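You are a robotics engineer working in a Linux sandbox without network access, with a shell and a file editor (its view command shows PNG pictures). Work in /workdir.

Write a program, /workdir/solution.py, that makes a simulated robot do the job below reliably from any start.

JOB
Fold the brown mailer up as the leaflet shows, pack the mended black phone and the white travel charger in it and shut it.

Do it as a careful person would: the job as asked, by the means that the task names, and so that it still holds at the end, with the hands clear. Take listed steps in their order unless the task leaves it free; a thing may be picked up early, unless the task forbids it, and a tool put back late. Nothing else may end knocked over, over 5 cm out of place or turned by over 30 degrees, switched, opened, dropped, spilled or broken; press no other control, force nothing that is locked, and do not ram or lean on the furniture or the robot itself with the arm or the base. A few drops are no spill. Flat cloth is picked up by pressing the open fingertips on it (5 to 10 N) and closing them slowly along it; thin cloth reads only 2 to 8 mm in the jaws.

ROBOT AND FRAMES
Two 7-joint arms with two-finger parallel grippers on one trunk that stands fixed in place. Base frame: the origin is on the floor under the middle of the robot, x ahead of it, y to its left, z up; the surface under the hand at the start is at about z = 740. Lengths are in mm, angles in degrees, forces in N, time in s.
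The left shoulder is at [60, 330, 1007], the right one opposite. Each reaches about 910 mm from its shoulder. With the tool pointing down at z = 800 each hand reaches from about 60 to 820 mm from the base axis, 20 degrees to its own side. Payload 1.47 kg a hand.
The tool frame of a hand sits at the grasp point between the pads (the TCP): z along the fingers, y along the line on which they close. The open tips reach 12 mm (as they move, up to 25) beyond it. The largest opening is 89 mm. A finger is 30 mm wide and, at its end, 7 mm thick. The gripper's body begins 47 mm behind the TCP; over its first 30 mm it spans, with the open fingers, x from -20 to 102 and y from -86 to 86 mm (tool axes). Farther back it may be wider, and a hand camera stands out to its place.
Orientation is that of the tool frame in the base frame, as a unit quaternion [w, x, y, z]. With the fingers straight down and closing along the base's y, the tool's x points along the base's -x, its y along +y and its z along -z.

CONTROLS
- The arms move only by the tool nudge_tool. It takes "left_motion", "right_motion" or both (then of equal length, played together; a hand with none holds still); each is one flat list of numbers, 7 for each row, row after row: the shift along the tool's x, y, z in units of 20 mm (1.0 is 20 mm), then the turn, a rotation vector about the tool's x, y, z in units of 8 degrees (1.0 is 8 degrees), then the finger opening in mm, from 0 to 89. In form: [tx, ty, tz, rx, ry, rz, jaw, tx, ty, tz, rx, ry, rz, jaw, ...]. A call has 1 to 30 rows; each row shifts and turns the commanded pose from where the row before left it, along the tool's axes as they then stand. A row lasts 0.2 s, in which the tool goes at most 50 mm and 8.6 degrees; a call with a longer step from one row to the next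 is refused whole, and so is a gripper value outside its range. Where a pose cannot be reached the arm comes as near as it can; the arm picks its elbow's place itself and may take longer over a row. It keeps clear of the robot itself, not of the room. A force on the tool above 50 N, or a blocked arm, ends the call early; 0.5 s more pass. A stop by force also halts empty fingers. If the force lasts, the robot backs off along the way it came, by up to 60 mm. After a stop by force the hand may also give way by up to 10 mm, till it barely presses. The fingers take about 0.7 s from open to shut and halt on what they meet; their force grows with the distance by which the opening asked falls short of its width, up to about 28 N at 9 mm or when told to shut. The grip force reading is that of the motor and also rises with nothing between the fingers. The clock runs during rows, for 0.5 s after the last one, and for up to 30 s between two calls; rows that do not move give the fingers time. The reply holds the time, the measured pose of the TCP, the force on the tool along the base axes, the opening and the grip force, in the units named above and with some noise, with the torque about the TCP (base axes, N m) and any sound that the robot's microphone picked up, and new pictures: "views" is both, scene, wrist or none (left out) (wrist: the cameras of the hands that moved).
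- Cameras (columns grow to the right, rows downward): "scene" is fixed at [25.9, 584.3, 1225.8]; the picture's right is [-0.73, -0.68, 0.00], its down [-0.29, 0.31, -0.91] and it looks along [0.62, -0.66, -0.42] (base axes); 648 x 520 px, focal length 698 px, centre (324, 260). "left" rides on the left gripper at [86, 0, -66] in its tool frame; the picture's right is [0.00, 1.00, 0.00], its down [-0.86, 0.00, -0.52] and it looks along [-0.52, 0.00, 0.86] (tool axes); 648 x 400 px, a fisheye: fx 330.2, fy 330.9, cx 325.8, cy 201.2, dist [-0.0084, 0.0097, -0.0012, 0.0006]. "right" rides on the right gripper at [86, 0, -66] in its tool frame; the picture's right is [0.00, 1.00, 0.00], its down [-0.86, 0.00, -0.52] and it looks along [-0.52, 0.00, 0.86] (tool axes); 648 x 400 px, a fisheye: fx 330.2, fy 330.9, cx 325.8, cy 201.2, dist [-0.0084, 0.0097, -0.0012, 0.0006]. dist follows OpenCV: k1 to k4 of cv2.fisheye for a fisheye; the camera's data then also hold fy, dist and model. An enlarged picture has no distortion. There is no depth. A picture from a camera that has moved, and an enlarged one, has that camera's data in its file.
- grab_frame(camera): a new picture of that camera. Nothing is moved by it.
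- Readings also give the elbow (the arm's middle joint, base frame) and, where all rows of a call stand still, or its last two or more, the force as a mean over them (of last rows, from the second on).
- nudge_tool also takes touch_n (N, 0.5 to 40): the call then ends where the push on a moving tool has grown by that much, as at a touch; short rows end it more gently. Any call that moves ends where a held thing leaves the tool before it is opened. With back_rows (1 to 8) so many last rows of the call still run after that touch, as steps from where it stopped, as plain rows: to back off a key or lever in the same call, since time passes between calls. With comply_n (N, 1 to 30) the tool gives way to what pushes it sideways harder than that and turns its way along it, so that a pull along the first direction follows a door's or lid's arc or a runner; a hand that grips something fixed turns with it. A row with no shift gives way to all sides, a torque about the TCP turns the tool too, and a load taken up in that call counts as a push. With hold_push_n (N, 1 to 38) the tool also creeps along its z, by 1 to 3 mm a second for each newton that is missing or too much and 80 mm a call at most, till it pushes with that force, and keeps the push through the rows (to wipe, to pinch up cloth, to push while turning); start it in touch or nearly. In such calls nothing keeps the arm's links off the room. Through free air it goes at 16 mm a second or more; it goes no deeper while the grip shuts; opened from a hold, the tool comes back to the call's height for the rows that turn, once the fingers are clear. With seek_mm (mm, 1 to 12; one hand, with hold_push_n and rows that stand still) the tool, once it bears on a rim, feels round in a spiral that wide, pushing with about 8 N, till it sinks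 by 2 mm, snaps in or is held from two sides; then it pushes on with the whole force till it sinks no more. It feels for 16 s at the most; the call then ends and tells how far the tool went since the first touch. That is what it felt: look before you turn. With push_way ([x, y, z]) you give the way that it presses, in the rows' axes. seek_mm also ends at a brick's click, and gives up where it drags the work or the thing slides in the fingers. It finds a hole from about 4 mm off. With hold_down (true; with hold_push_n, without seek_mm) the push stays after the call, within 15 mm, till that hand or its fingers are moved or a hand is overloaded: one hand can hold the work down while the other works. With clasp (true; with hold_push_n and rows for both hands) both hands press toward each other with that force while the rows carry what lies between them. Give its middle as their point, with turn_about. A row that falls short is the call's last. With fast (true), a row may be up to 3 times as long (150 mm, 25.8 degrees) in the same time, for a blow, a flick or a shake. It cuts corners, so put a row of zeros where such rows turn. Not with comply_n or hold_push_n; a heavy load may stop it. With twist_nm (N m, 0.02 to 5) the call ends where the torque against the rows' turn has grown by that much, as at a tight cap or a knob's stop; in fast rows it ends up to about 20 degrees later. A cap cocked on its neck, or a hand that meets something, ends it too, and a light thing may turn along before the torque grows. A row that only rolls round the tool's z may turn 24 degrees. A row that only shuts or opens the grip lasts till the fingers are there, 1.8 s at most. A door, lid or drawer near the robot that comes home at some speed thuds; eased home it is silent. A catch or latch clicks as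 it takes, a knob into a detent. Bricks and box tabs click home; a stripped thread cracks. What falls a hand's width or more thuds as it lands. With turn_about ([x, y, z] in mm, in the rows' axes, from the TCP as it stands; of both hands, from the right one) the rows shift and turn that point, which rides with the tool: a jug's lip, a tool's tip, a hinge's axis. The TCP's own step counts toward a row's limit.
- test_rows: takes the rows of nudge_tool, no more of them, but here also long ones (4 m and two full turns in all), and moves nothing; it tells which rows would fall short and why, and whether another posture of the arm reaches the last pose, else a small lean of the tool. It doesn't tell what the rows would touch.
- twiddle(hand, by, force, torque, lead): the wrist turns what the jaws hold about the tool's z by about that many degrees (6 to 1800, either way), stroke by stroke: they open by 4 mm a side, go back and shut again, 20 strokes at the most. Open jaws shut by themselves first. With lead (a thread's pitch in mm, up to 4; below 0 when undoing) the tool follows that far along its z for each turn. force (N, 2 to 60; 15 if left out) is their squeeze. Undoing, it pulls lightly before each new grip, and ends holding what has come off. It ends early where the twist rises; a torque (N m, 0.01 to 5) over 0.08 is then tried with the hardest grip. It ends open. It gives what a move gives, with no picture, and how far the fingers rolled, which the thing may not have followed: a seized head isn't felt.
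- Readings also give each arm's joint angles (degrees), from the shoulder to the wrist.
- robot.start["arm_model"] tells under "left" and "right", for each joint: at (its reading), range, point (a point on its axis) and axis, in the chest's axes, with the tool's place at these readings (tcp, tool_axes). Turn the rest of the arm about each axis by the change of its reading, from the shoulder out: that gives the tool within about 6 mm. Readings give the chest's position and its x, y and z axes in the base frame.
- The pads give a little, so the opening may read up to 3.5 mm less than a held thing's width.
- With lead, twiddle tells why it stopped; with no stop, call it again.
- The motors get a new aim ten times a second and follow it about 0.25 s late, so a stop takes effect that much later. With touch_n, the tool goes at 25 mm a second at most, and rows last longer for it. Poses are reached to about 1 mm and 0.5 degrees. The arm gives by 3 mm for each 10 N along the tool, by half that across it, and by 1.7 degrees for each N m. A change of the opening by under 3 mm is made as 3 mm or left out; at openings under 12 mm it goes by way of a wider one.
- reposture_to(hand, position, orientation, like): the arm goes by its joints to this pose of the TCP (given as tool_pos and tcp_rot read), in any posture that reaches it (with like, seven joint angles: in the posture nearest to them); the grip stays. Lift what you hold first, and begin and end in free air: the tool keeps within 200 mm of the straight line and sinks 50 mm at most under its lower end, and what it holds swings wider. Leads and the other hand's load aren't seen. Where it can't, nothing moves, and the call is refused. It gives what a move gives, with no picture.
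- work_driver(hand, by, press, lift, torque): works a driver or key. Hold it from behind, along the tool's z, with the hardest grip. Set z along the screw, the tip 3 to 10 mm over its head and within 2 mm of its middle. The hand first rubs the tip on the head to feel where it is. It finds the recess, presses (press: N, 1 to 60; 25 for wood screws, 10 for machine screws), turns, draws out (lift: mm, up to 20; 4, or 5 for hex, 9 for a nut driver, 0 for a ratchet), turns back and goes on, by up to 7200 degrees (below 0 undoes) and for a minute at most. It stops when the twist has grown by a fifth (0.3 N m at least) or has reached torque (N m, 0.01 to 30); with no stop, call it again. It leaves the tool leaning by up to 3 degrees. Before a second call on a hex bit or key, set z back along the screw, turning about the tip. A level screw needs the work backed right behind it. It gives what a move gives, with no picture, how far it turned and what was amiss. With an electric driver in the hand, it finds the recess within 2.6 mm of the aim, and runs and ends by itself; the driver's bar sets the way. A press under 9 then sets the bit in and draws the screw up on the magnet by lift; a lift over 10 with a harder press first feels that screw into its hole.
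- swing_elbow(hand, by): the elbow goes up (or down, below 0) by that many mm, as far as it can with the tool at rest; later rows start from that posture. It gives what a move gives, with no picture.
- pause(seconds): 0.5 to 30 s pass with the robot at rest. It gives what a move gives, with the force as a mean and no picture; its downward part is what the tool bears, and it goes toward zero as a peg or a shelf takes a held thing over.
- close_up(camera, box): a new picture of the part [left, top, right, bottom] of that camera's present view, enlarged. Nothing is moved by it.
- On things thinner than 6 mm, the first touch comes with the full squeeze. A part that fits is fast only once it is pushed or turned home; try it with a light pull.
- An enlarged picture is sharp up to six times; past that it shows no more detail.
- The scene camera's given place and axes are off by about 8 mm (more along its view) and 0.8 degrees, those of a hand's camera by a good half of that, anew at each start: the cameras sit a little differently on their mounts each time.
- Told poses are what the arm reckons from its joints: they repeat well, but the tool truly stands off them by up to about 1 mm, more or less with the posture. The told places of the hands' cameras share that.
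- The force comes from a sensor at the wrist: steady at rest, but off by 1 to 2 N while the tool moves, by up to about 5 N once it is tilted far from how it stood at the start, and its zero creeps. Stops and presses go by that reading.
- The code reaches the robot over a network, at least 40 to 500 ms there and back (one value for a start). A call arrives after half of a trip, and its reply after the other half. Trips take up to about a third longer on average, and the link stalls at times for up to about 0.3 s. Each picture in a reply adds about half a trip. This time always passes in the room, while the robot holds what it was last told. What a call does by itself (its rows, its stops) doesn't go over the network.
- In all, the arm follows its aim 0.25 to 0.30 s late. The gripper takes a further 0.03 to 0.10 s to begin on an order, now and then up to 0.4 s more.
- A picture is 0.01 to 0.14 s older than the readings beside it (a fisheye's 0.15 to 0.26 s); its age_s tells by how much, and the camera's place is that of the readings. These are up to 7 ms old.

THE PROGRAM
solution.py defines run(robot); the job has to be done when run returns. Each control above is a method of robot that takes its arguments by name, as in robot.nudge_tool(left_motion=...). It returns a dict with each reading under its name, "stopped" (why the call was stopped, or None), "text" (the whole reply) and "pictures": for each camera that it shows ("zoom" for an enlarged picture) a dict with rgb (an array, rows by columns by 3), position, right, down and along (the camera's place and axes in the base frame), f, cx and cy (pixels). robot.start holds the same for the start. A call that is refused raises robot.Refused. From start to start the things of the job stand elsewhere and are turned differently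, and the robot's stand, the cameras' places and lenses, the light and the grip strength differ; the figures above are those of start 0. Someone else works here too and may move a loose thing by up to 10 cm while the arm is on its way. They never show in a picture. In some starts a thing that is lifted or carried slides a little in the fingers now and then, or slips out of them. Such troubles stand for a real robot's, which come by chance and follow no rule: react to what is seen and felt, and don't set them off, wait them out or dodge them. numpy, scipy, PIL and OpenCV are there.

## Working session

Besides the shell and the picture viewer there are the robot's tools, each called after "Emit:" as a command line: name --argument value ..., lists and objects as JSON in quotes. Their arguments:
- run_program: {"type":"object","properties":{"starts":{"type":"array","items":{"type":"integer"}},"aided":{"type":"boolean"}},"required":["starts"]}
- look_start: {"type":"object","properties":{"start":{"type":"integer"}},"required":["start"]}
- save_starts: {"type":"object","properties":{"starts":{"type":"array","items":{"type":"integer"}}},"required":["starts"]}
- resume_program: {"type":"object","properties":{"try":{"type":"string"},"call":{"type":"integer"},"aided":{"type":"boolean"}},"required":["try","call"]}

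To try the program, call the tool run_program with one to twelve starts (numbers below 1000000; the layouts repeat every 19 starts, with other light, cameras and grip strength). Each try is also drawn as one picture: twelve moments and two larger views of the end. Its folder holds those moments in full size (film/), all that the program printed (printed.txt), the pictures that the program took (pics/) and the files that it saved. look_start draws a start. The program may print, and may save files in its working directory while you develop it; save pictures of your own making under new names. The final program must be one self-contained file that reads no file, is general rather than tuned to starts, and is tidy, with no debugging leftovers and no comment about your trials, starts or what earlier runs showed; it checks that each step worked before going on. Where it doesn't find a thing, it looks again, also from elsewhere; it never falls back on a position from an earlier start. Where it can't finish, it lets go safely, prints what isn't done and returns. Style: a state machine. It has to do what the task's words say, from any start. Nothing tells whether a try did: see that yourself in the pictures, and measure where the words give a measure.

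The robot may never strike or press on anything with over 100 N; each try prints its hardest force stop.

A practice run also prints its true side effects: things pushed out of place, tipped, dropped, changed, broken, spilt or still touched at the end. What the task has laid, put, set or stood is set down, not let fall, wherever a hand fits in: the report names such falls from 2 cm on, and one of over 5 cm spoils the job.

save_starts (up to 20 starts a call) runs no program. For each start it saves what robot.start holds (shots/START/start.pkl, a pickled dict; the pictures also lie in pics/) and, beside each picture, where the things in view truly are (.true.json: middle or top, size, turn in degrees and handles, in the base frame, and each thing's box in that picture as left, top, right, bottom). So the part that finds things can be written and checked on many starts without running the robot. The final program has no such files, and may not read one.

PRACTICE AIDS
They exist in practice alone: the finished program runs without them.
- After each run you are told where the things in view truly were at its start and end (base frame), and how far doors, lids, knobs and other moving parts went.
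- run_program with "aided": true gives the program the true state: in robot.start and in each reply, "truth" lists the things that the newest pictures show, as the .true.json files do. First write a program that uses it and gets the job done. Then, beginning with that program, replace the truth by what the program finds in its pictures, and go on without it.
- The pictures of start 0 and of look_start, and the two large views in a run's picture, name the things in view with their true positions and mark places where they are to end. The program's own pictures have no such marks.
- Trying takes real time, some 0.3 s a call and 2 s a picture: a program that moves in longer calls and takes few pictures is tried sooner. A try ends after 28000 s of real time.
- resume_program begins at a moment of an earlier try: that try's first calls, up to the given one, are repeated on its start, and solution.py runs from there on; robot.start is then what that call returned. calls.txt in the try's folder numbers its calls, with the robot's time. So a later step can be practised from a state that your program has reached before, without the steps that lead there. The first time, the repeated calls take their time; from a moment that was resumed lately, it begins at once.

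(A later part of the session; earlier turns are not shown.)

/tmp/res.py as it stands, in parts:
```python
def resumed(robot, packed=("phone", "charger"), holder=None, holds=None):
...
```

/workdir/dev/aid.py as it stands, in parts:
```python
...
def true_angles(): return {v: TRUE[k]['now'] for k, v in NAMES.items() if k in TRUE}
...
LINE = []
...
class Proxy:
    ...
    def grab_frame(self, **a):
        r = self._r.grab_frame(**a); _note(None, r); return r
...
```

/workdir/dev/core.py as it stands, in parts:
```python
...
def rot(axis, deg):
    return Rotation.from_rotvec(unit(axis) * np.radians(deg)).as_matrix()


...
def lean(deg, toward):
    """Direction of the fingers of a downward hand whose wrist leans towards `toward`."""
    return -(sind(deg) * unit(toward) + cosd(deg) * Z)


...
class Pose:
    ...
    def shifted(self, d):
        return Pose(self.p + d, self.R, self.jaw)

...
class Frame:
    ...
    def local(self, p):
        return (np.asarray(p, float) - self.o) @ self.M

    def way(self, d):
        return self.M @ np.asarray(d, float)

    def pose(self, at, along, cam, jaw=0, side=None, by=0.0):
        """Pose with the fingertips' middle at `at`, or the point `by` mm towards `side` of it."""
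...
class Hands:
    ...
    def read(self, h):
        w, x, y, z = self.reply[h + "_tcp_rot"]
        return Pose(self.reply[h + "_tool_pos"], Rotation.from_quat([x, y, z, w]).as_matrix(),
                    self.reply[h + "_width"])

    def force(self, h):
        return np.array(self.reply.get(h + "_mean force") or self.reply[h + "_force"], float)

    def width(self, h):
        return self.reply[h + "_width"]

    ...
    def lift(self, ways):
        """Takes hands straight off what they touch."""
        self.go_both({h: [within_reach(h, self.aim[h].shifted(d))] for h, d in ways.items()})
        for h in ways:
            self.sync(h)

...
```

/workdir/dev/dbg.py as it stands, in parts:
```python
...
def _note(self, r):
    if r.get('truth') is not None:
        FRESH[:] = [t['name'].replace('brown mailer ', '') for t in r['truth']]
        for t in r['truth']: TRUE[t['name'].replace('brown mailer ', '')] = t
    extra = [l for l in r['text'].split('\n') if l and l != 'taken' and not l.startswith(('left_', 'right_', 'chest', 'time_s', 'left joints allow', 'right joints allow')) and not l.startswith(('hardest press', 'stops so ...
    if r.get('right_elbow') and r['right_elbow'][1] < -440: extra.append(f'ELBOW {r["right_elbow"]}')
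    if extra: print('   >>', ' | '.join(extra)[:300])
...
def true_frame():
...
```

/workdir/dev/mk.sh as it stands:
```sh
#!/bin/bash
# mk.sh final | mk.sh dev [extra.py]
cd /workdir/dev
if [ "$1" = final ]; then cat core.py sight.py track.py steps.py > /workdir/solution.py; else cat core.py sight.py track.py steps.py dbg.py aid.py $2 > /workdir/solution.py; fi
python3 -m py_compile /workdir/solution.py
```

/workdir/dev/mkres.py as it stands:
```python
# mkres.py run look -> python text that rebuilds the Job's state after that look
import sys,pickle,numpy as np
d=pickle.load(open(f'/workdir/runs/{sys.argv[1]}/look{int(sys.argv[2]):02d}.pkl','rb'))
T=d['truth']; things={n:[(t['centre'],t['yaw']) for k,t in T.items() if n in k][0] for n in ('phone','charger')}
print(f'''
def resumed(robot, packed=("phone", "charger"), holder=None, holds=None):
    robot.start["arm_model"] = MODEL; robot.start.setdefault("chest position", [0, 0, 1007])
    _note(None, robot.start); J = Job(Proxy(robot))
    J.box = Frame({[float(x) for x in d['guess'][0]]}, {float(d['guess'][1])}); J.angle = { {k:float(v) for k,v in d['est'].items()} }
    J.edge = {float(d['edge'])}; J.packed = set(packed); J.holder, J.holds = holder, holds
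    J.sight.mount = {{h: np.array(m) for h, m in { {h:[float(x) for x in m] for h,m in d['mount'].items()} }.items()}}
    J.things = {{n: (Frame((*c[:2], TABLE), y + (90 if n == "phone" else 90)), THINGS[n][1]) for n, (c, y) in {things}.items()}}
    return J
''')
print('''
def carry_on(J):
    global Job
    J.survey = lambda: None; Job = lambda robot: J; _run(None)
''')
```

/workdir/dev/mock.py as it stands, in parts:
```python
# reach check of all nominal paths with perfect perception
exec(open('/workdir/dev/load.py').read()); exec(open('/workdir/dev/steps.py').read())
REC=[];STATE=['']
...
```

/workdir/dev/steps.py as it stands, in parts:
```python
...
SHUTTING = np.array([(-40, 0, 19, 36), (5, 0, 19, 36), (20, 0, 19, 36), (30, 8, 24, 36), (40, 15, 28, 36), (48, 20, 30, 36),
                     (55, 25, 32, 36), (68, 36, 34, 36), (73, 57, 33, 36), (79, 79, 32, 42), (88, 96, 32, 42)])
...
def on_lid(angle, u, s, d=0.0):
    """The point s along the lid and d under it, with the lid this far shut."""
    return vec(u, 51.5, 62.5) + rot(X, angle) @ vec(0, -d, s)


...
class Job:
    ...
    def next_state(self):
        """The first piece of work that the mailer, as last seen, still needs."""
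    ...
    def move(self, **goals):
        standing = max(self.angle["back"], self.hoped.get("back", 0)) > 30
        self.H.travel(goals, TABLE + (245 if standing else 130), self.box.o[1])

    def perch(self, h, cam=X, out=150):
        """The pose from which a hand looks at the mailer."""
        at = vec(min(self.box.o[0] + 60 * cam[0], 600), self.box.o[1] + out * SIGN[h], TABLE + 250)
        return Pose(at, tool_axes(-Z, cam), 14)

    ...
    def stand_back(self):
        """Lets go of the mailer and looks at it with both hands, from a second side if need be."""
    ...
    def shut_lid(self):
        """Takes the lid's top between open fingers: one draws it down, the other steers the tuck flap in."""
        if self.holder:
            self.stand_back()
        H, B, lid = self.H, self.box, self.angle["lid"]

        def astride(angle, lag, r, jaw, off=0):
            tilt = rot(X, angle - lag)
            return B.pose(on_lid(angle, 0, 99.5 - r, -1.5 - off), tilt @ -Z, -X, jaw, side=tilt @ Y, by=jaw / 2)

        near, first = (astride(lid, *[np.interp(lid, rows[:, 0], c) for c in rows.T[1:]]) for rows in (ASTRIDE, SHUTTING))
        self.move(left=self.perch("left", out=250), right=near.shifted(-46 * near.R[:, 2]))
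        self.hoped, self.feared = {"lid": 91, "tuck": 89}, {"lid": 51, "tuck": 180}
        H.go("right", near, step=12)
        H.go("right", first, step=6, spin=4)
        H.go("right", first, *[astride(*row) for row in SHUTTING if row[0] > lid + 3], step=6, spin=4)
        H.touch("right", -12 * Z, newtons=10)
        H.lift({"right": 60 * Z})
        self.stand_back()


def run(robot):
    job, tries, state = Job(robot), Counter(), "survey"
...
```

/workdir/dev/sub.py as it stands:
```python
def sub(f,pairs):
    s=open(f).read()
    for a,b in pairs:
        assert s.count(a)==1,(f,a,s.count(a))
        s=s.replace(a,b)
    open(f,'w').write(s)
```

```bash
cd /workdir/dev && python3 mkres.py 041_start36 38 > /tmp/res.py; (echo OLD=False; cat /tmp/res.py /tmp/x2.py) > /tmp/extra.py; ./mk.sh dev /tmp/extra.py; cat aid.py dbg.py
```

```text
import pickle
NAMES = {'back wall': 'back', 'front wall': 'front', 'lid': 'lid', 'tuck flap': 'tuck'}
for a, b in (('left', 'right'), ('right', 'left')):
    NAMES.update({f'{a} back ear': f'{b} back ear', f'{a} front ear': f'{b} front ear', f'{a} lid wing': f'{b} wing', f'{a} outer wall': f'{b} wall', f'{a} wall top': f'{b} ridge', f'{a} inner wall': f'{b} lining'})
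LOG = [0]; STEP = ['']
def true_angles(): return {v: TRUE[k]['now'] for k, v in NAMES.items() if k in TRUE}
MODEL = {'left': {'at': [44.23, -18.02, -7.76, 118.25, -2.42, 79.71, -142.59], 'range': [[-175.0, 175.0], [-116.0, 118.0], [-175.0, 175.0], [-3.0, 181.0], [-175.0, 175.0], [-95.0, 178.0], [-175.0, 175.0]], 'point': [[60.0, 330.0, 0.0], [60.0, 330.0, 0.0], [-5.0, 393.2, 278.6], [35.4, 363.8, 294.7], [316.6, 153.9, 309.2], [316.6, 153.9, 309.2], [376.9, 107.9, 212.1]], 'axis': [[0.0, 0.0, -1.0], [0.6975, 0.7165, 0.0], [0.2217, -0.2158, -0.9509], [0.5992, 0.7995, -0.0418], [-0.7826, 0.5959, 0.1801], [0.6058, 0.7956, -0.0002], [0.0013, -0.0007, 1.0]], 'slides': [False, False, False, False, False, False, False], 'tcp': [376.7, 108.0, 62.3], 'tool_axes': [[-1.0, -0.0022, 0.0013], [-0.0022, 1.0, 0.0007], [-0.0013, 0.0007, -1.0]]}, 'right': {'at': [-31.52, 24.92, 50.98, 89.62, -19.82, 74.98, -157.99], 'range': [[-175.0, 175.0], [-116.0, 118.0], [-175.0, 175.0], [-3.0, 181.0], [-175.0, 175.0], [-95.0, 178.0], [-175.0, 175.0]], 'point': [[60.0, -330.0, 0.0], [60.0, -330.0, 0.0], [165.2, -394.5, 265.7], [212.1, -375.4, 251.8], [546.1, -268.6, 233.5], [546.1, -268.6, 233.5], [616.6, -240.0, 136.5]], 'axis': [[0.0, 0.0, 1.0], [0.5228, 0.8525, 0.0], [0.3592, -0.2202, 0.9069], [-0.2716, 0.905, 0.3273], [0.8953, 0.3624, -0.2592], [-0.3752, 0.9269, -0.0001], [0.0001, -0.0001, -1.0]], 'slides': [False, False, False, False, False, False, False], 'tcp': [616.6, -240.1, -13.3], 'tool_axes': [[-1.0, -0.0005, -0.0001], [-0.0005, 1.0, -0.0001], [0.0001, -0.0001, -1.0]]}}
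SEEN = []
def log(J, tag):
    B = true_frame() if 'brown mailer' in TRUE else J.box
    pickle.dump(dict(tag=tag, step=STEP[0], views=SEEN[:], box=(B.o, B.yaw), guess=(J.box.o, J.box.yaw), angles=true_angles(), est=dict(J.angle), hoped=dict(J.hoped), fresh=[NAMES[k] for k in FRESH if k in NAMES], truth=dict(TRUE), mount=J.sight.mount, edge=J.edge, holder=J.holder, hands={h: (J.H.read(h).p, J.H.read(h).R, J.H.width(h)) for h in HANDS}), open(f'look{LOG[0]:02d}.pkl', 'wb'))
    LOG[0] += 1; SEEN.clear()
def wrap_method(cls, name, after):
    f = getattr(cls, name)
    def g(self, *a, **k):
        r = f(self, *a, **k); after(self, r, *a); return r
    setattr(cls, name, g)
wrap_method(Job, 'picture', lambda J, v, h: SEEN.append((v.data, h, J.H.read(h).p, J.H.read(h).R, J.H.width(h))))
wrap_method(Job, 'glance', lambda J, r, h, name, *a: (log(J, name), r or print('   glance: no', name)))
wrap_method(Job, 'survey', lambda J, r: (log(J, 'survey'), print('   edge', J.edge, J.box.o[:2], round(J.box.yaw), [t and t[0].o[:2] for t in J.things.values()])))
Q = []
wrap_method(Match, 'fit', lambda M, r, *a: Q.append(round(r[2] * 100)))
_look = Job.look
LINE = []
def short(n): return ''.join(w[0] for w in n.split()) if ' ' in n else n
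def traced_look(J, *hands):
    Q.clear(); hoped = [n for n in J.hoped if 'ridge' not in n and 'lining' not in n]; log0 = J.box; before = dict(J.angle), dict(J.hoped)
    try: _look(J, *hands)
    finally:
        s = f'L{LOG[0]}q' + '/'.join(map(str, Q)); T = true_angles()
        if 'brown mailer' in TRUE:
            B = true_frame(); e = B.local(J.box.o)[:2]; y = wrap(J.box.yaw - B.yaw)
            if np.abs(e).max() > 2.5 or abs(y) > 1.3: s += f' ERR{e[0]:.0f},{e[1]:.0f},{y:.1f}'
            hoped += [n for n in T if n not in hoped and n in [NAMES.get(k) for k in FRESH] and abs(T[n] - J.angle[n]) > 10]
        if np.linalg.norm(J.box.o - log0.o) > 6: s += f' moved{(J.box.o - log0.o)[:2].round()}'
        s += ''.join(f' {short(n)}={J.angle[n]:.0f}' + (f'({T[n]:.0f})' if n in T and abs(T[n] - J.angle[n]) > 4 else '') for n in hoped)
        LINE.append(s); TRUE['before'] = (log0.o, log0.yaw, *before); log(J, 'look')
Job.look = traced_look
def traced_state(name):
    f = getattr(Job, name)
    def g(J):
        STEP[0] = name; t = J.H.reply['time_s']
        try: f(J)
        except Trouble:
            rep(J.H, J.box, 'TROUBLE'); raise
        finally:
            print(f'{t:.0f} {name}:', ' | '.join(LINE)); LINE.clear()
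    setattr(Job, name, g)
for n in 'survey recover clear_area drag_blank turn_blank raise_tuck back_wall front_wall place_box right_ears left_ears left_wall right_wall pack_phone pack_charger right_wing tuck_flap left_wing shut_lid'.split(): traced_state(n)
class Proxy:
    def __init__(self, robot): self._r = robot
    def __getattr__(self, k): return getattr(self._r, k)
    def grab_frame(self, **a):
        r = self._r.grab_frame(**a); _note(None, r); return r
_run = run
def run(robot):
    _note(None, robot.start); _run(Proxy(robot))

np.set_printoptions(precision=1, suppress=True, linewidth=200)
TRUE = {}
FRESH = []
SHOWN = {}
def _note(self, r):
    if r.get('truth') is not None:
        FRESH[:] = [t['name'].replace('brown mailer ', '') for t in r['truth']]
        for t in r['truth']: TRUE[t['name'].replace('brown mailer ', '')] = t
    extra = [l for l in r['text'].split('\n') if l and l != 'taken' and not l.startswith(('left_', 'right_', 'chest', 'time_s', 'left joints allow', 'right joints allow')) and not l.startswith(('hardest press', 'stops so far')) and 'as much as was asked' not in l and 'f, cx and cy' not in l]
    if r.get('right_elbow') and r['right_elbow'][1] < -440: extra.append(f'ELBOW {r["right_elbow"]}')
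    if extra: print('   >>', ' | '.join(extra)[:300])
_call = Hands.call
def _traced(self, control, **a):
    _call(self, control, **a); _note(self, self.reply)
Hands.call = _traced
def true_frame():
    m = TRUE['brown mailer']; yaw = m['yaw']
    a = np.array(m['centre'][:2]); R = rot(Z, yaw)[:2, :2]
    piv = {'back wall': (0, 51.5), 'front wall': (0, -51.5), 'left outer wall': (-88.3, 0), 'right outer wall': (88.3, 0)}
    P = [(np.zeros(2), a)] + [(np.array(v), np.array(TRUE[n]['pivot'][:2])) for n, v in piv.items() if n in FRESH]
    L = np.array([p[0] for p in P]); Wd = np.array([p[1] for p in P])
    if len(P) > 2:
        l, w = L - L.mean(0), Wd - Wd.mean(0)
        y2 = np.degrees(np.arctan2((l[:, 0] * w[:, 1] - l[:, 1] * w[:, 0]).sum(), (l * w).sum()))
        yaw += .5 * np.clip(wrap(y2 - yaw), -.9, .9)
    o = (Wd - L @ rot(Z, yaw)[:2, :2].T).mean(0)
    return Frame([*o, 740], yaw)
def angles(tag=''):
    m = TRUE['brown mailer']
    short = lambda n: ''.join(w[0] for w in n.split()) if n != 'lid' else n
    print('   ', tag, 'box', m['centre'], m['yaw'], m['tilt'], ' '.join(f"{short(n)}={TRUE[n]['now']:.0f}" for n in sorted(FRESH) if 'now' in TRUE[n] and abs(TRUE[n]['now'] - SHOWN.get(n, 0)) > 1.9))
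    for n in FRESH:
        if 'now' in TRUE[n] and abs(TRUE[n]['now'] - SHOWN.get(n, 0)) > 1.9: SHOWN[n] = TRUE[n]['now']
def peek(H, cam='scene', tag=''):
    _note(None, H.robot.grab_frame(camera=cam)); angles(tag)
def rep(H, B, tag='', hands=HANDS):
    print(f"[{H.reply['time_s']:.0f}] {tag}", *[f"| {h[0]} tip{B.local(H.read(h).tip)} F{H.force(h) @ B.M} w{H.width(h)}" for h in hands])
def joints(H, h): print('   ', h, np.round(H.reply[h + '_joint angles']))
```

Emit:
resume_program --try "041_start36" --call 407 --aided true

```text
start 36: the program ran to its end; ended at 895 s after 18 calls; force stops 0; side effects: pressed on wallx- with the arm or base; picture: runs/046_start36/film.png
truly, at the start (base frame, mm): brown mailer middle [567.0, 75.0, 741.0], turned -144.0 degrees; mended black phone middle [704.0, -238.0, 748.0], turned 140.0 degrees; brown mailer inside top [569.0, 72.0, 743.0], turned -144.0 degrees; white travel charger middle [652.0, 436.0, 751.0], turned 131.0 degrees; brown mailer front wall middle [519.0, 141.0, 741.0], turned to 0.0 degrees (shut 90.0, open 0.0); brown mailer left front ear middle [606.0, 203.0, 741.0], turned to -0.0 degrees (shut 90.0, open 0.0); brown mailer right front ear middle [432.0, 77.0, 741.0], turned to -0.0 degrees (shut 90.0, open 0.0); brown mailer left outer wall middle [663.0, 145.0, 741.0], turned to -0.0 degrees (shut 90.0, open 0.0); brown mailer right inner wall middle [416.0, -34.0, 741.0], turned to -0.0 degrees (shut 90.0, open 0.0); brown mailer right back ear middle [527.0, -53.0, 741.0], turned to 0.0 degrees (shut 90.0, open 0.0); brown mailer left wall top middle [690.0, 165.0, 741.0], turned to -0.0 degrees (shut 90.0, open 0.0); brown mailer right wall top middle [443.0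, -15.0, 741.0], turned to -0.0 degrees (shut 90.0, open 0.0); brown mailer right lid wing middle [582.0, -115.0, 741.0], turned to 0.0 degrees (shut 90.0, open 0.0); brown mailer right outer wall middle [470.0, 5.0, 741.0], turned to -0.0 degrees (shut 90.0, open 0.0); brown mailer left inner wall middle [717.0, 184.0, 741.0], turned to -0.0 degrees (shut 90.0, open 0.0); brown mailer back wall middle [615.0, 9.0, 741.0], turned to -0.0 degrees (shut 90.0, open 0.0)
truly, at the end (base frame, mm): brown mailer right wall top middle [480.0, 115.0, 803.0], turned to 88.1 degrees (shut 90.0, open 0.0); brown mailer left wall top middle [464.0, -55.0, 803.0], turned to 85.2 degrees (shut 90.0, open 0.0); brown mailer right lid wing middle [478.0, 107.0, 779.0], turned to 90.1 degrees (shut 90.0, open 0.0); brown mailer right outer wall middle [480.0, 118.0, 772.0], turned to 89.5 degrees (shut 90.0, open 0.0); brown mailer left lid wing middle [464.0, -47.0, 779.0], turned to 89.8 degrees (shut 90.0, open 0.0); brown mailer right inner wall middle [479.0, 111.0, 773.0], turned to 91.2 degrees (shut 90.0, open 0.0); brown mailer left outer wall middle [464.0, -58.0, 772.0], turned to 89.6 degrees (shut 90.0, open 0.0); brown mailer left inner wall middle [464.0, -51.0, 773.0], turned to 94.1 degrees (shut 90.0, open 0.0); brown mailer lid middle [472.0, 30.0, 801.0], turned to 90.5 degrees (shut 90.0, open 0.0); brown mailer tuck flap middle [521.0, 26.0, 772.0], turned to 89.1 degrees (shut 90.0, open 0.0); brown mailer front wall middle [524.0, 25.0, 772.0], turned to 89.2 degrees (shut 90.0, open 0.0); brown mailer back wall middle [421.0, 35.0, 772.0], turned to 91.2 degrees (shut 90.0, open 0.0)
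truly, parts that move: brown mailer front wall turns from 90 (shut) to 0 (open) degrees: 0 at the start, 0 to 90 on the way, 89.2 at the end; brown mailer left front ear turns from 90 (shut) to 0 (open) degrees: -0 at the start, -0 to -0 on the way, -0 at the end; brown mailer right front ear turns from 90 (shut) to 0 (open) degrees: -0 at the start, -0 to -0 on the way, -0 at the end; brown mailer left outer wall turns from 90 (shut) to 0 (open) degrees: -0 at the start, -0 to 89.6 on the way, 89.6 at the end; brown mailer right inner wall turns from 90 (shut) to 0 (open) degrees: -0 at the start, -0 to 91.2 on the way, 91.2 at the end; brown mailer right back ear turns from 90 (shut) to 0 (open) degrees: 0 at the start, 0 to 0 on the way, 0 at the end; brown mailer left wall top turns from 90 (shut) to 0 (open) degrees: -0 at the start, -0 to 85.2 on the way, 85.2 at the end; brown mailer right wall top turns from 90 (shut) to 0 (open) degrees: -0 at the start, -0 to 88.2 on the way, 88.1 at the end
go lid -11.5 tuck 99.7 box [-1.   0.5] tip [  0.5  62.1 157. ] F [-0.5 -0.4  0.6] 50.0
go lid -10.0 tuck 120.2 box [-1.   0.5] tip [  0.6  54.4 145. ] F [ 0.  -0.1  1.3] 36.0
go lid 85.4 tuck 94.2 box [-0.9 -2.1] tip [  0.7 -37.7  71.2] F [-0.5  0.5  3.6] 42.5
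go lid 91.4 tuck 89.0 box [-0.9 -2.1] tip [  0.6 -37.3  64.9] F [-0.3 -0.4  2.5] 42.5
862 shut_lid: L0q8 lid=92 tuck=111(89)
```

```bash
cd /workdir/dev && cat > /tmp/x2.py <<'EOF'
def run(robot):
    J = resumed(robot); self = J
    H, B, lid = self.H, self.box, self.angle["lid"]
    def show(tag):
        _note(None, robot.grab_frame(camera='left')); T = true_angles(); F = true_frame()
        print(tag, 'lid', T['lid'], 'tuck', T['tuck'], 'box', J.box.local(F.o)[:2], 'tip', J.box.local(H.read('right').tip), 'F', H.force('right') @ B.M, H.width('right'))
    def astride(angle, lag, r, jaw):
        tilt = rot(X, angle - lag)
        return B.pose(on_lid(angle, 0, 99.5 - r, -1.5), tilt @ -Z, -X, jaw, side=tilt @ Y, by=jaw / 2)
    near = astride(lid, 0, 6, 50).shifted(B.way(12 * rot(X, lid) @ Y))
    self.move(left=self.perch("left", out=250), right=near.shifted(-46 * near.R[:, 2]))
    H.go("right", near, step=12)
    H.go("right", *[astride(*row) for row in ((lid, 0, 10, 85), (5, 0, 10, 85), (30, 20, 20, 85), (55, 50, 22, 85), (70, 70, 22, 85))], step=6, spin=4); show('70')
    H.go("right", *[astride(*row) for row in ((80, 80, 22, 85), (86, 86, 22, 85))], step=6, spin=4); show('86')
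    H.lift({"right": 90 * Z}); show('lift')
    J.hoped, J.feared = {"lid": 91, "tuck": 89}, {"lid": 51, "tuck": 180}; J.stand_back(); print(LINE); LINE.clear()
    go = H.go
    def traced(h, *a, **k):
        r = go(h, *a, **k); show('go'); return r
    H.go = traced
    for _ in range(2):
        print(J.next_state())
        if J.next_state() == 'shut_lid': J.shut_lid()
EOF
cat /tmp/res.py /tmp/x2.py > /tmp/extra.py; ./mk.sh dev /tmp/extra.py
```

```text
(no output)
```

Emit:
resume_program --try "041_start36" --call 407 --aided true

```text
start 36: the program ran to its end; ended at 890 s after 15 calls; force stops 0; side effects: pressed on wallx- with the arm or base; picture: runs/047_start36/film.png
truly, at the start (base frame, mm): brown mailer middle [567.0, 75.0, 741.0], turned -144.0 degrees; mended black phone middle [704.0, -238.0, 748.0], turned 140.0 degrees; brown mailer inside top [569.0, 72.0, 743.0], turned -144.0 degrees; white travel charger middle [652.0, 436.0, 751.0], turned 131.0 degrees; brown mailer front wall middle [519.0, 141.0, 741.0], turned to 0.0 degrees (shut 90.0, open 0.0); brown mailer left front ear middle [606.0, 203.0, 741.0], turned to -0.0 degrees (shut 90.0, open 0.0); brown mailer right front ear middle [432.0, 77.0, 741.0], turned to -0.0 degrees (shut 90.0, open 0.0); brown mailer left outer wall middle [663.0, 145.0, 741.0], turned to -0.0 degrees (shut 90.0, open 0.0); brown mailer right inner wall middle [416.0, -34.0, 741.0], turned to -0.0 degrees (shut 90.0, open 0.0); brown mailer right back ear middle [527.0, -53.0, 741.0], turned to 0.0 degrees (shut 90.0, open 0.0); brown mailer left wall top middle [690.0, 165.0, 741.0], turned to -0.0 degrees (shut 90.0, open 0.0); brown mailer right wall top middle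 [443.0, -15.0, 741.0], turned to -0.0 degrees (shut 90.0, open 0.0); brown mailer right lid wing middle [582.0, -115.0, 741.0], turned to 0.0 degrees (shut 90.0, open 0.0); brown mailer right outer wall middle [470.0, 5.0, 741.0], turned to -0.0 degrees (shut 90.0, open 0.0); brown mailer left inner wall middle [717.0, 184.0, 741.0], turned to -0.0 degrees (shut 90.0, open 0.0); brown mailer back wall middle [615.0, 9.0, 741.0], turned to -0.0 degrees (shut 90.0, open 0.0)
truly, at the end (base frame, mm): brown mailer middle [544.0, 23.0, 741.0], turned 84.0 degrees; mended black phone middle [547.0, 19.0, 751.0], turned 175.0 degrees; brown mailer inside top [540.0, 23.0, 743.0], turned 84.0 degrees; white travel charger middle [544.0, 7.0, 770.0], turned 173.0 degrees; brown mailer left lid wing middle [511.0, -52.0, 851.0], turned to 89.6 degrees (shut 90.0, open 0.0); brown mailer right lid wing middle [527.0, 102.0, 851.0], turned to 89.9 degrees (shut 90.0, open 0.0); brown mailer tuck flap middle [526.0, 24.0, 901.0], turned to 88.9 degrees (shut 90.0, open 0.0); brown mailer left wall top middle [535.0, -62.0, 803.0], turned to 85.2 degrees (shut 90.0, open 0.0); brown mailer right wall top middle [552.0, 107.0, 803.0], turned to 88.2 degrees (shut 90.0, open 0.0); brown mailer lid middle [497.0, 27.0, 852.0], turned to 2.0 degrees (shut 90.0, open 0.0); brown mailer left outer wall middle [535.0, -66.0, 772.0], turned to 89.6 degrees (shut 90.0, open 0.0); brown mailer left inner wall middle [536.0, -58.0, 773.0], turned to 94.1 degrees (shut 90.0, open 0.0); brown mailer left front ear middle [564.0, -65.0, 771.0], turned to 89.4 degrees (shut 90.0, open 0.0); brown mailer right outer wall middle [553.0, 111.0, 772.0], turned to 89.6 degrees (shut 90.0, open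 0.0); brown mailer right inner wall middle [552.0, 104.0, 773.0], turned to 91.2 degrees (shut 90.0, open 0.0); brown mailer back wall middle [493.0, 28.0, 772.0], turned to 91.2 degrees (shut 90.0, open 0.0)
truly, parts that move: brown mailer front wall turns from 90 (shut) to 0 (open) degrees: 0 at the start, 0 to 90 on the way, 90 at the end; brown mailer left front ear turns from 90 (shut) to 0 (open) degrees: -0 at the start, -0 to 89.4 on the way, 89.4 at the end; brown mailer right front ear turns from 90 (shut) to 0 (open) degrees: -0 at the start, -0 to -0 on the way, -0 at the end; brown mailer left outer wall turns from 90 (shut) to 0 (open) degrees: -0 at the start, -0 to 89.6 on the way, 89.6 at the end; brown mailer right inner wall turns from 90 (shut) to 0 (open) degrees: -0 at the start, -0 to 91.2 on the way, 91.2 at the end; brown mailer right back ear turns from 90 (shut) to 0 (open) degrees: 0 at the start, 0 to 0 on the way, 0 at the end; brown mailer left wall top turns from 90 (shut) to 0 (open) degrees: -0 at the start, -0 to 85.2 on the way, 85.2 at the end; brown mailer right wall top turns from 90 (shut) to 0 (open) degrees: -0 at the start, -0 to 88.2 on the way, 88.2 at the end
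70 lid 7.2 tuck 88.4 box [ -1.3 -66.4] tip [  1.1 -64.8 102.2] F [-5.5  2.6 17. ] 87.1
86 lid 10.9 tuck 106.1 box [ -0.9 -66.8] tip [  1.8 -68.9  99.9] F [-10.8   7.9  42.1] 88.9
lift lid 2.0 tuck 88.9 box [ -1.6 -74.5] tip [  0.4 -68.4 159.4] F [-0.4  0.1  0. ] 84.2
['L0q-4/9 moved[75. -8.] lid=3 tuck=90']
place_box
place_box
```

```bash
cd /workdir/dev && python3 - <<'EOF'
s=open('/tmp/x2.py').read()
s=s.replace("((lid, 0, 10, 85), (5, 0, 10, 85), (30, 20, 20, 85), (55, 50, 22, 85), (70, 70, 22, 85))","((lid, 0, 19, 36), *SHUTTING[1:6], (48, 20, 30, 80), (55, 40, 26, 85), (70, 70, 22, 85))")
open('/tmp/x2.py','w').write(s)
EOF
cat /tmp/res.py /tmp/x2.py > /tmp/extra.py; ./mk.sh dev /tmp/extra.py
```

```text
(no output)
```

Emit:
resume_program --try "041_start36" --call 407 --aided true

```text
start 36: the program ran to its end; ended at 975 s after 50 calls; force stops 0; side effects: pressed on wallx- with the arm or base; picture: runs/048_start36/film.png
truly, at the start (base frame, mm): brown mailer middle [567.0, 75.0, 741.0], turned -144.0 degrees; mended black phone middle [704.0, -238.0, 748.0], turned 140.0 degrees; brown mailer inside top [569.0, 72.0, 743.0], turned -144.0 degrees; white travel charger middle [652.0, 436.0, 751.0], turned 131.0 degrees; brown mailer front wall middle [519.0, 141.0, 741.0], turned to 0.0 degrees (shut 90.0, open 0.0); brown mailer left front ear middle [606.0, 203.0, 741.0], turned to -0.0 degrees (shut 90.0, open 0.0); brown mailer right front ear middle [432.0, 77.0, 741.0], turned to -0.0 degrees (shut 90.0, open 0.0); brown mailer left outer wall middle [663.0, 145.0, 741.0], turned to -0.0 degrees (shut 90.0, open 0.0); brown mailer right inner wall middle [416.0, -34.0, 741.0], turned to -0.0 degrees (shut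 90.0, open 0.0); brown mailer right back ear middle [527.0, -53.0, 741.0], turned to 0.0 degrees (shut 90.0, open 0.0); brown mailer left wall top middle [690.0, 165.0, 741.0], turned to -0.0 degrees (shut 90.0, open 0.0); brown mailer right wall top middle [443.0, -15.0, 741.0], turned to -0.0 degrees (shut 90.0, open 0.0); brown mailer right lid wing middle [582.0, -115.0, 741.0], turned to 0.0 degrees (shut 90.0, open 0.0); brown mailer right outer wall middle [470.0, 5.0, 741.0], turned to -0.0 degrees (shut 90.0, open 0.0); brown mailer left inner wall middle [717.0, 184.0, 741.0], turned to -0.0 degrees (shut 90.0, open 0.0); brown mailer back wall middle [615.0, 9.0, 741.0], turned to -0.0 degrees (shut 90.0, open 0.0)
truly, at the end (base frame, mm): brown mailer middle [482.0, 31.0, 741.0], turned 84.0 degrees; mended black phone middle [484.0, 27.0, 751.0], turned 175.0 degrees; brown mailer right lid wing middle [493.0, 107.0, 815.0], turned to 90.0 degrees (shut 90.0, open 0.0); brown mailer left lid wing middle [477.0, -46.0, 815.0], turned to 89.7 degrees (shut 90.0, open 0.0); brown mailer tuck flap middle [533.0, 25.0, 849.0], turned to 71.0 degrees (shut 90.0, open 0.0); brown mailer right wall top middle [491.0, 115.0, 803.0], turned to 88.0 degrees (shut 90.0, open 0.0); brown mailer left wall top middle [474.0, -54.0, 803.0], turned to 85.1 degrees (shut 90.0, open 0.0); brown mailer lid middle [472.0, 32.0, 833.0], turned to 51.1 degrees (shut 90.0, open 0.0); brown mailer right outer wall middle [491.0, 119.0, 772.0], turned to 89.6 degrees (shut 90.0, open 0.0); brown mailer left outer wall middle [473.0, -57.0, 772.0], turned to 89.6 degrees (shut 90.0, open 0.0); brown mailer front wall middle [533.0, 25.0, 772.0], turned to 90.9 degrees (shut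 90.0, open 0.0); brown mailer back wall middle [432.0, 36.0, 772.0], turned to 91.2 degrees (shut 90.0, open 0.0)
truly, parts that move: brown mailer front wall turns from 90 (shut) to 0 (open) degrees: 0 at the start, 0 to 91.3 on the way, 90.9 at the end; brown mailer left front ear turns from 90 (shut) to 0 (open) degrees: -0 at the start, -0 to -0 on the way, -0 at the end; brown mailer right front ear turns from 90 (shut) to 0 (open) degrees: -0 at the start, -0 to -0 on the way, -0 at the end; brown mailer left outer wall turns from 90 (shut) to 0 (open) degrees: -0 at the start, -0 to 89.6 on the way, 89.6 at the end; brown mailer right inner wall turns from 90 (shut) to 0 (open) degrees: -0 at the start, -0 to 91.2 on the way, 91.2 at the end; brown mailer right back ear turns from 90 (shut) to 0 (open) degrees: 0 at the start, 0 to 0 on the way, 0 at the end; brown mailer left wall top turns from 90 (shut) to 0 (open) degrees: -0 at the start, -0 to 85.2 on the way, 85.1 at the end; brown mailer right wall top turns from 90 (shut) to 0 (open) degrees: -0 at the start, -0 to 88.2 on the way, 88 at the end
70 lid 59.4 tuck 88.4 box [ -1.4 -20. ] tip [ -0.3 -64.1  92.6] F [-0.6  0.7  2.8] 85.3
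86 lid 79.5 tuck 77.5 box [ -1.4 -20. ] tip [ -0.3 -69.7  72.4] F [-1.3  0.3  3.5] 85.3
lift lid 41.2 tuck 77.4 box [ -1.4 -24.4] tip [ -0.9 -68.6 159.7] F [-0.3  0.1 -0.3] 84.2
['L0q-5/6 moved[26. -3.] lid=42 tuck=78']
shut_lid
go lid 42.4 tuck 82.2 box [-0.4  1.3] tip [  0.2 -19.2 115.7] F [-0.2 -0.4  0.1] 58.3
go lid 48.5 tuck 100.6 box [-0.9 15.5] tip [ -0.1 -10.  107.9] F [-0.8 -0.1  0.5] 35.6
go lid 84.8 tuck 63.3 box [-0.7 12.5] tip [  0.6 -36.5  72.6] F [-0.4  1.   5.6] 42.1
go lid 84.9 tuck 61.5 box [0.8 9.6] tip [  0.9 -36.9  71.8] F [ 0.8 -0.9  2.2] 42.1
892 shut_lid: L1q9 moved[-8.  3.] lid=51 tuck=71
shut_lid
go lid 50.3 tuck 80.9 box [-1.2  0.6] tip [ -0.8 -25.8 102.9] F [-0.3 -0.2  0.1] 59.8
go lid 56.9 tuck 98.0 box [-2.6 14.1] tip [ -1.5 -17.5  97.3] F [ 0.2 -0.9  0. ] 35.6
go lid 84.7 tuck 63.4 box [-1.9 11. ] tip [ -1.1 -37.6  72.9] F [-0.6  1.3  6.8] 42.1
go lid 85.1 tuck 60.1 box [-0.   5.7] tip [ -0.9 -38.1  70.3] F [ 0.5 -0.8  2.1] 42.1
940 shut_lid: L2q9 lid=53 tuck=71
```

```bash
cd /workdir/dev && python3 - <<'EOF'
from sub import sub
sub('steps.py',[('''        self.move(left=self.perch("left", out=250), right=near.shifted(-46 * near.R[:, 2]))
        self.hoped, self.feared = {"lid": 91, "tuck": 89}, {"lid": 51, "tuck": 180}
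''','''        if lid > 25:
            # A lid that is already half shut gives too little, and the mailer would slide away backwards.
            backstop = B.pose((0, 57, 25), lean(55, Y), X)
            self.move(left=backstop.shifted(B.way(35 * Y)))
            H.go("left", backstop, step=8)
        else:
            self.move(left=self.perch("left", out=250))
        self.move(right=near.shifted(-46 * near.R[:, 2]))
        self.hoped, self.feared = {"lid": 91, "tuck": 89}, {"lid": 51, "tuck": 180}
'''),('''        H.lift({"right": 60 * Z})
        self.stand_back()


def run''','''        H.lift({"left": B.way(35 * Y), "right": 60 * Z})
        self.stand_back()


def run''')])
EOF
grep -n "" /workdir/runs/048_start36/calls.txt | sed -n 405,430p | cut -c1-150; ls /workdir/runs/048_start36
```

```text
405:405 861.7 s nudge_tool
406:406 861.9 s grab_frame
407:407 862.2 s grab_frame
408:408 864.3 s nudge_tool
409:409 867.5 s reposture_to
410:410 870.2 s nudge_tool
411:411 872.5 s nudge_tool
412:412 879.2 s nudge_tool
413:413 880.9 s nudge_tool
414:414 881.1 s grab_frame
415:415 882.9 s nudge_tool
416:416 883.1 s grab_frame
417:417 884.6 s nudge_tool
418:418 884.8 s grab_frame
419:419 887.6 s nudge_tool
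420:420 890.4 s reposture_to
421:421 892.3 s nudge_tool
422:422 892.6 s grab_frame
423:423 892.9 s grab_frame
424:424 916.1 s nudge_tool
425:425 919.0 s reposture_to
426:426 921.1 s nudge_tool
427:427 922.7 s nudge_tool
428:428 922.9 s grab_frame
429:429 924.9 s nudge_tool
430:430 925.1 s grab_frame
calls.txt
film
film.png
look00.pkl
look01.pkl
look02.pkl
pics
printed.txt
solution.py
```

```bash
cd /workdir/dev && python3 mkres.py 048_start36 0 > /tmp/res.py; cat > /tmp/x3.py <<'EOF'
def run(robot):
    J = resumed(robot); self = J
    H, B, lid = self.H, self.box, self.angle["lid"]
    def show(tag):
        _note(None, robot.grab_frame(camera='scene')); T = true_angles(); F = true_frame()
        print(tag, 'lid', T['lid'], 'tuck', T['tuck'], 'box', J.box.local(F.o)[:2], 'tip', J.box.local(H.read('right').tip), 'F', H.force('right') @ B.M, H.force('left') @ B.M, H.width('right'))
    go = H.go
    def traced(h, *a, **k):
        r = go(h, *a, **k); show('go'); return r
    H.go = traced
    for _ in range(2):
        print(J.next_state())
        if J.next_state() == 'shut_lid': J.shut_lid()
EOF
cat /tmp/res.py /tmp/x3.py > /tmp/extra.py; ./mk.sh dev /tmp/extra.py
```

```text
(no output)
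```

Emit:
resume_program --try "048_start36" --call 423 --aided true

```text
start 36: the program ran to its end; ended at 935 s after 23 calls; force stops 0; side effects: pressed on wallx- with the arm or base; picture: runs/049_start36/film.png
truly, at the start (base frame, mm): brown mailer middle [567.0, 75.0, 741.0], turned -144.0 degrees; mended black phone middle [704.0, -238.0, 748.0], turned 140.0 degrees; brown mailer inside top [569.0, 72.0, 743.0], turned -144.0 degrees; white travel charger middle [652.0, 436.0, 751.0], turned 131.0 degrees; brown mailer front wall middle [519.0, 141.0, 741.0], turned to 0.0 degrees (shut 90.0, open 0.0); brown mailer left front ear middle [606.0, 203.0, 741.0], turned to -0.0 degrees (shut 90.0, open 0.0); brown mailer right front ear middle [432.0, 77.0, 741.0], turned to -0.0 degrees (shut 90.0, open 0.0); brown mailer left outer wall middle [663.0, 145.0, 741.0], turned to -0.0 degrees (shut 90.0, open 0.0); brown mailer right inner wall middle [416.0, -34.0, 741.0], turned to -0.0 degrees (shut 90.0, open 0.0); brown mailer right back ear middle [527.0, -53.0, 741.0], turned to 0.0 degrees (shut 90.0, open 0.0); brown mailer left wall top middle [690.0, 165.0, 741.0], turned to -0.0 degrees (shut 90.0, open 0.0); brown mailer right wall top middle [443.0, -15.0, 741.0], turned to -0.0 degrees (shut 90.0, open 0.0); brown mailer right lid wing middle [582.0, -115.0, 741.0], turned to 0.0 degrees (shut 90.0, open 0.0); brown mailer right outer wall middle [470.0, 5.0, 741.0], turned to -0.0 degrees (shut 90.0, open 0.0); brown mailer left inner wall middle [717.0, 184.0, 741.0], turned to -0.0 degrees (shut 90.0, open 0.0); brown mailer back wall middle [615.0, 9.0, 741.0], turned to -0.0 degrees (shut 90.0, open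 0.0)
truly, at the end (base frame, mm): brown mailer right wall top middle [505.0, 113.0, 803.0], turned to 88.1 degrees (shut 90.0, open 0.0); brown mailer left wall top middle [489.0, -57.0, 803.0], turned to 85.2 degrees (shut 90.0, open 0.0); brown mailer right lid wing middle [503.0, 105.0, 779.0], turned to 90.0 degrees (shut 90.0, open 0.0); brown mailer right outer wall middle [505.0, 116.0, 772.0], turned to 89.5 degrees (shut 90.0, open 0.0); brown mailer right inner wall middle [504.0, 109.0, 773.0], turned to 91.2 degrees (shut 90.0, open 0.0); brown mailer left lid wing middle [488.0, -49.0, 779.0], turned to 89.7 degrees (shut 90.0, open 0.0); brown mailer left outer wall middle [488.0, -60.0, 772.0], turned to 89.6 degrees (shut 90.0, open 0.0); brown mailer left inner wall middle [489.0, -53.0, 773.0], turned to 94.1 degrees (shut 90.0, open 0.0); brown mailer lid middle [496.0, 28.0, 801.0], turned to 90.4 degrees (shut 90.0, open 0.0); brown mailer tuck flap middle [545.0, 23.0, 773.0], turned to 89.2 degrees (shut 90.0, open 0.0); brown mailer front wall middle [548.0, 23.0, 772.0], turned to 89.2 degrees (shut 90.0, open 0.0); brown mailer back wall middle [446.0, 33.0, 772.0], turned to 91.2 degrees (shut 90.0, open 0.0); mailer leaflet middle [975.0, 153.0, 873.0], turned -100.0 degrees
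truly, parts that move: brown mailer front wall turns from 90 (shut) to 0 (open) degrees: 0 at the start, 0 to 90.1 on the way, 89.2 at the end; brown mailer left front ear turns from 90 (shut) to 0 (open) degrees: -0 at the start, -0 to -0 on the way, -0 at the end; brown mailer right front ear turns from 90 (shut) to 0 (open) degrees: -0 at the start, -0 to -0 on the way, -0 at the end; brown mailer left outer wall turns from 90 (shut) to 0 (open) degrees: -0 at the start, -0 to 89.6 on the way, 89.6 at the end; brown mailer right inner wall turns from 90 (shut) to 0 (open) degrees: -0 at the start, -0 to 91.2 on the way, 91.2 at the end; brown mailer right back ear turns from 90 (shut) to 0 (open) degrees: 0 at the start, 0 to 0 on the way, 0 at the end; brown mailer left wall top turns from 90 (shut) to 0 (open) degrees: -0 at the start, -0 to 85.2 on the way, 85.2 at the end; brown mailer right wall top turns from 90 (shut) to 0 (open) degrees: -0 at the start, -0 to 88.2 on the way, 88.1 at the end
shut_lid
go lid 41.2 tuck 77.4 box [-0.4  1.3] tip [-143.   -47.7  225.2] F [-0.3 -0.1 -0.4] [-0.2 -0.1  0. ] 14.0
go lid 42.3 tuck 83.3 box [-0.4  1.3] tip [  0.3 -18.5 115.6] F [-0.3 -0.1  0.1] [-0.1 -0.3  0.3] 58.0
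go lid 47.0 tuck 119.1 box [-0.3  2.5] tip [ -0.2 -11.4 108.9] F [-0.1 -1.8  0.8] [-0.1  1.3  0.7] 36.4
go lid 86.3 tuck 93.3 box [ 0.4 -1.1] tip [  0.3 -36.6  70.3] F [-0.4 -0.   2.6] [-0.1 -0.1  0.3] 41.8
go lid 91.4 tuck 89.0 box [ 0.4 -1.1] tip [  0.1 -36.1  64.6] F [-0.4 -0.3  2.5] [-0.1 -0.   0.1] 41.8
893 shut_lid: L0q7 lid=92 tuck=106(89)
done
```

```bash
cd /workdir/dev && ./mk.sh dev && mkdir -p old/050 && cp core.py sight.py track.py steps.py old/050/
```

```text
(no output)
```

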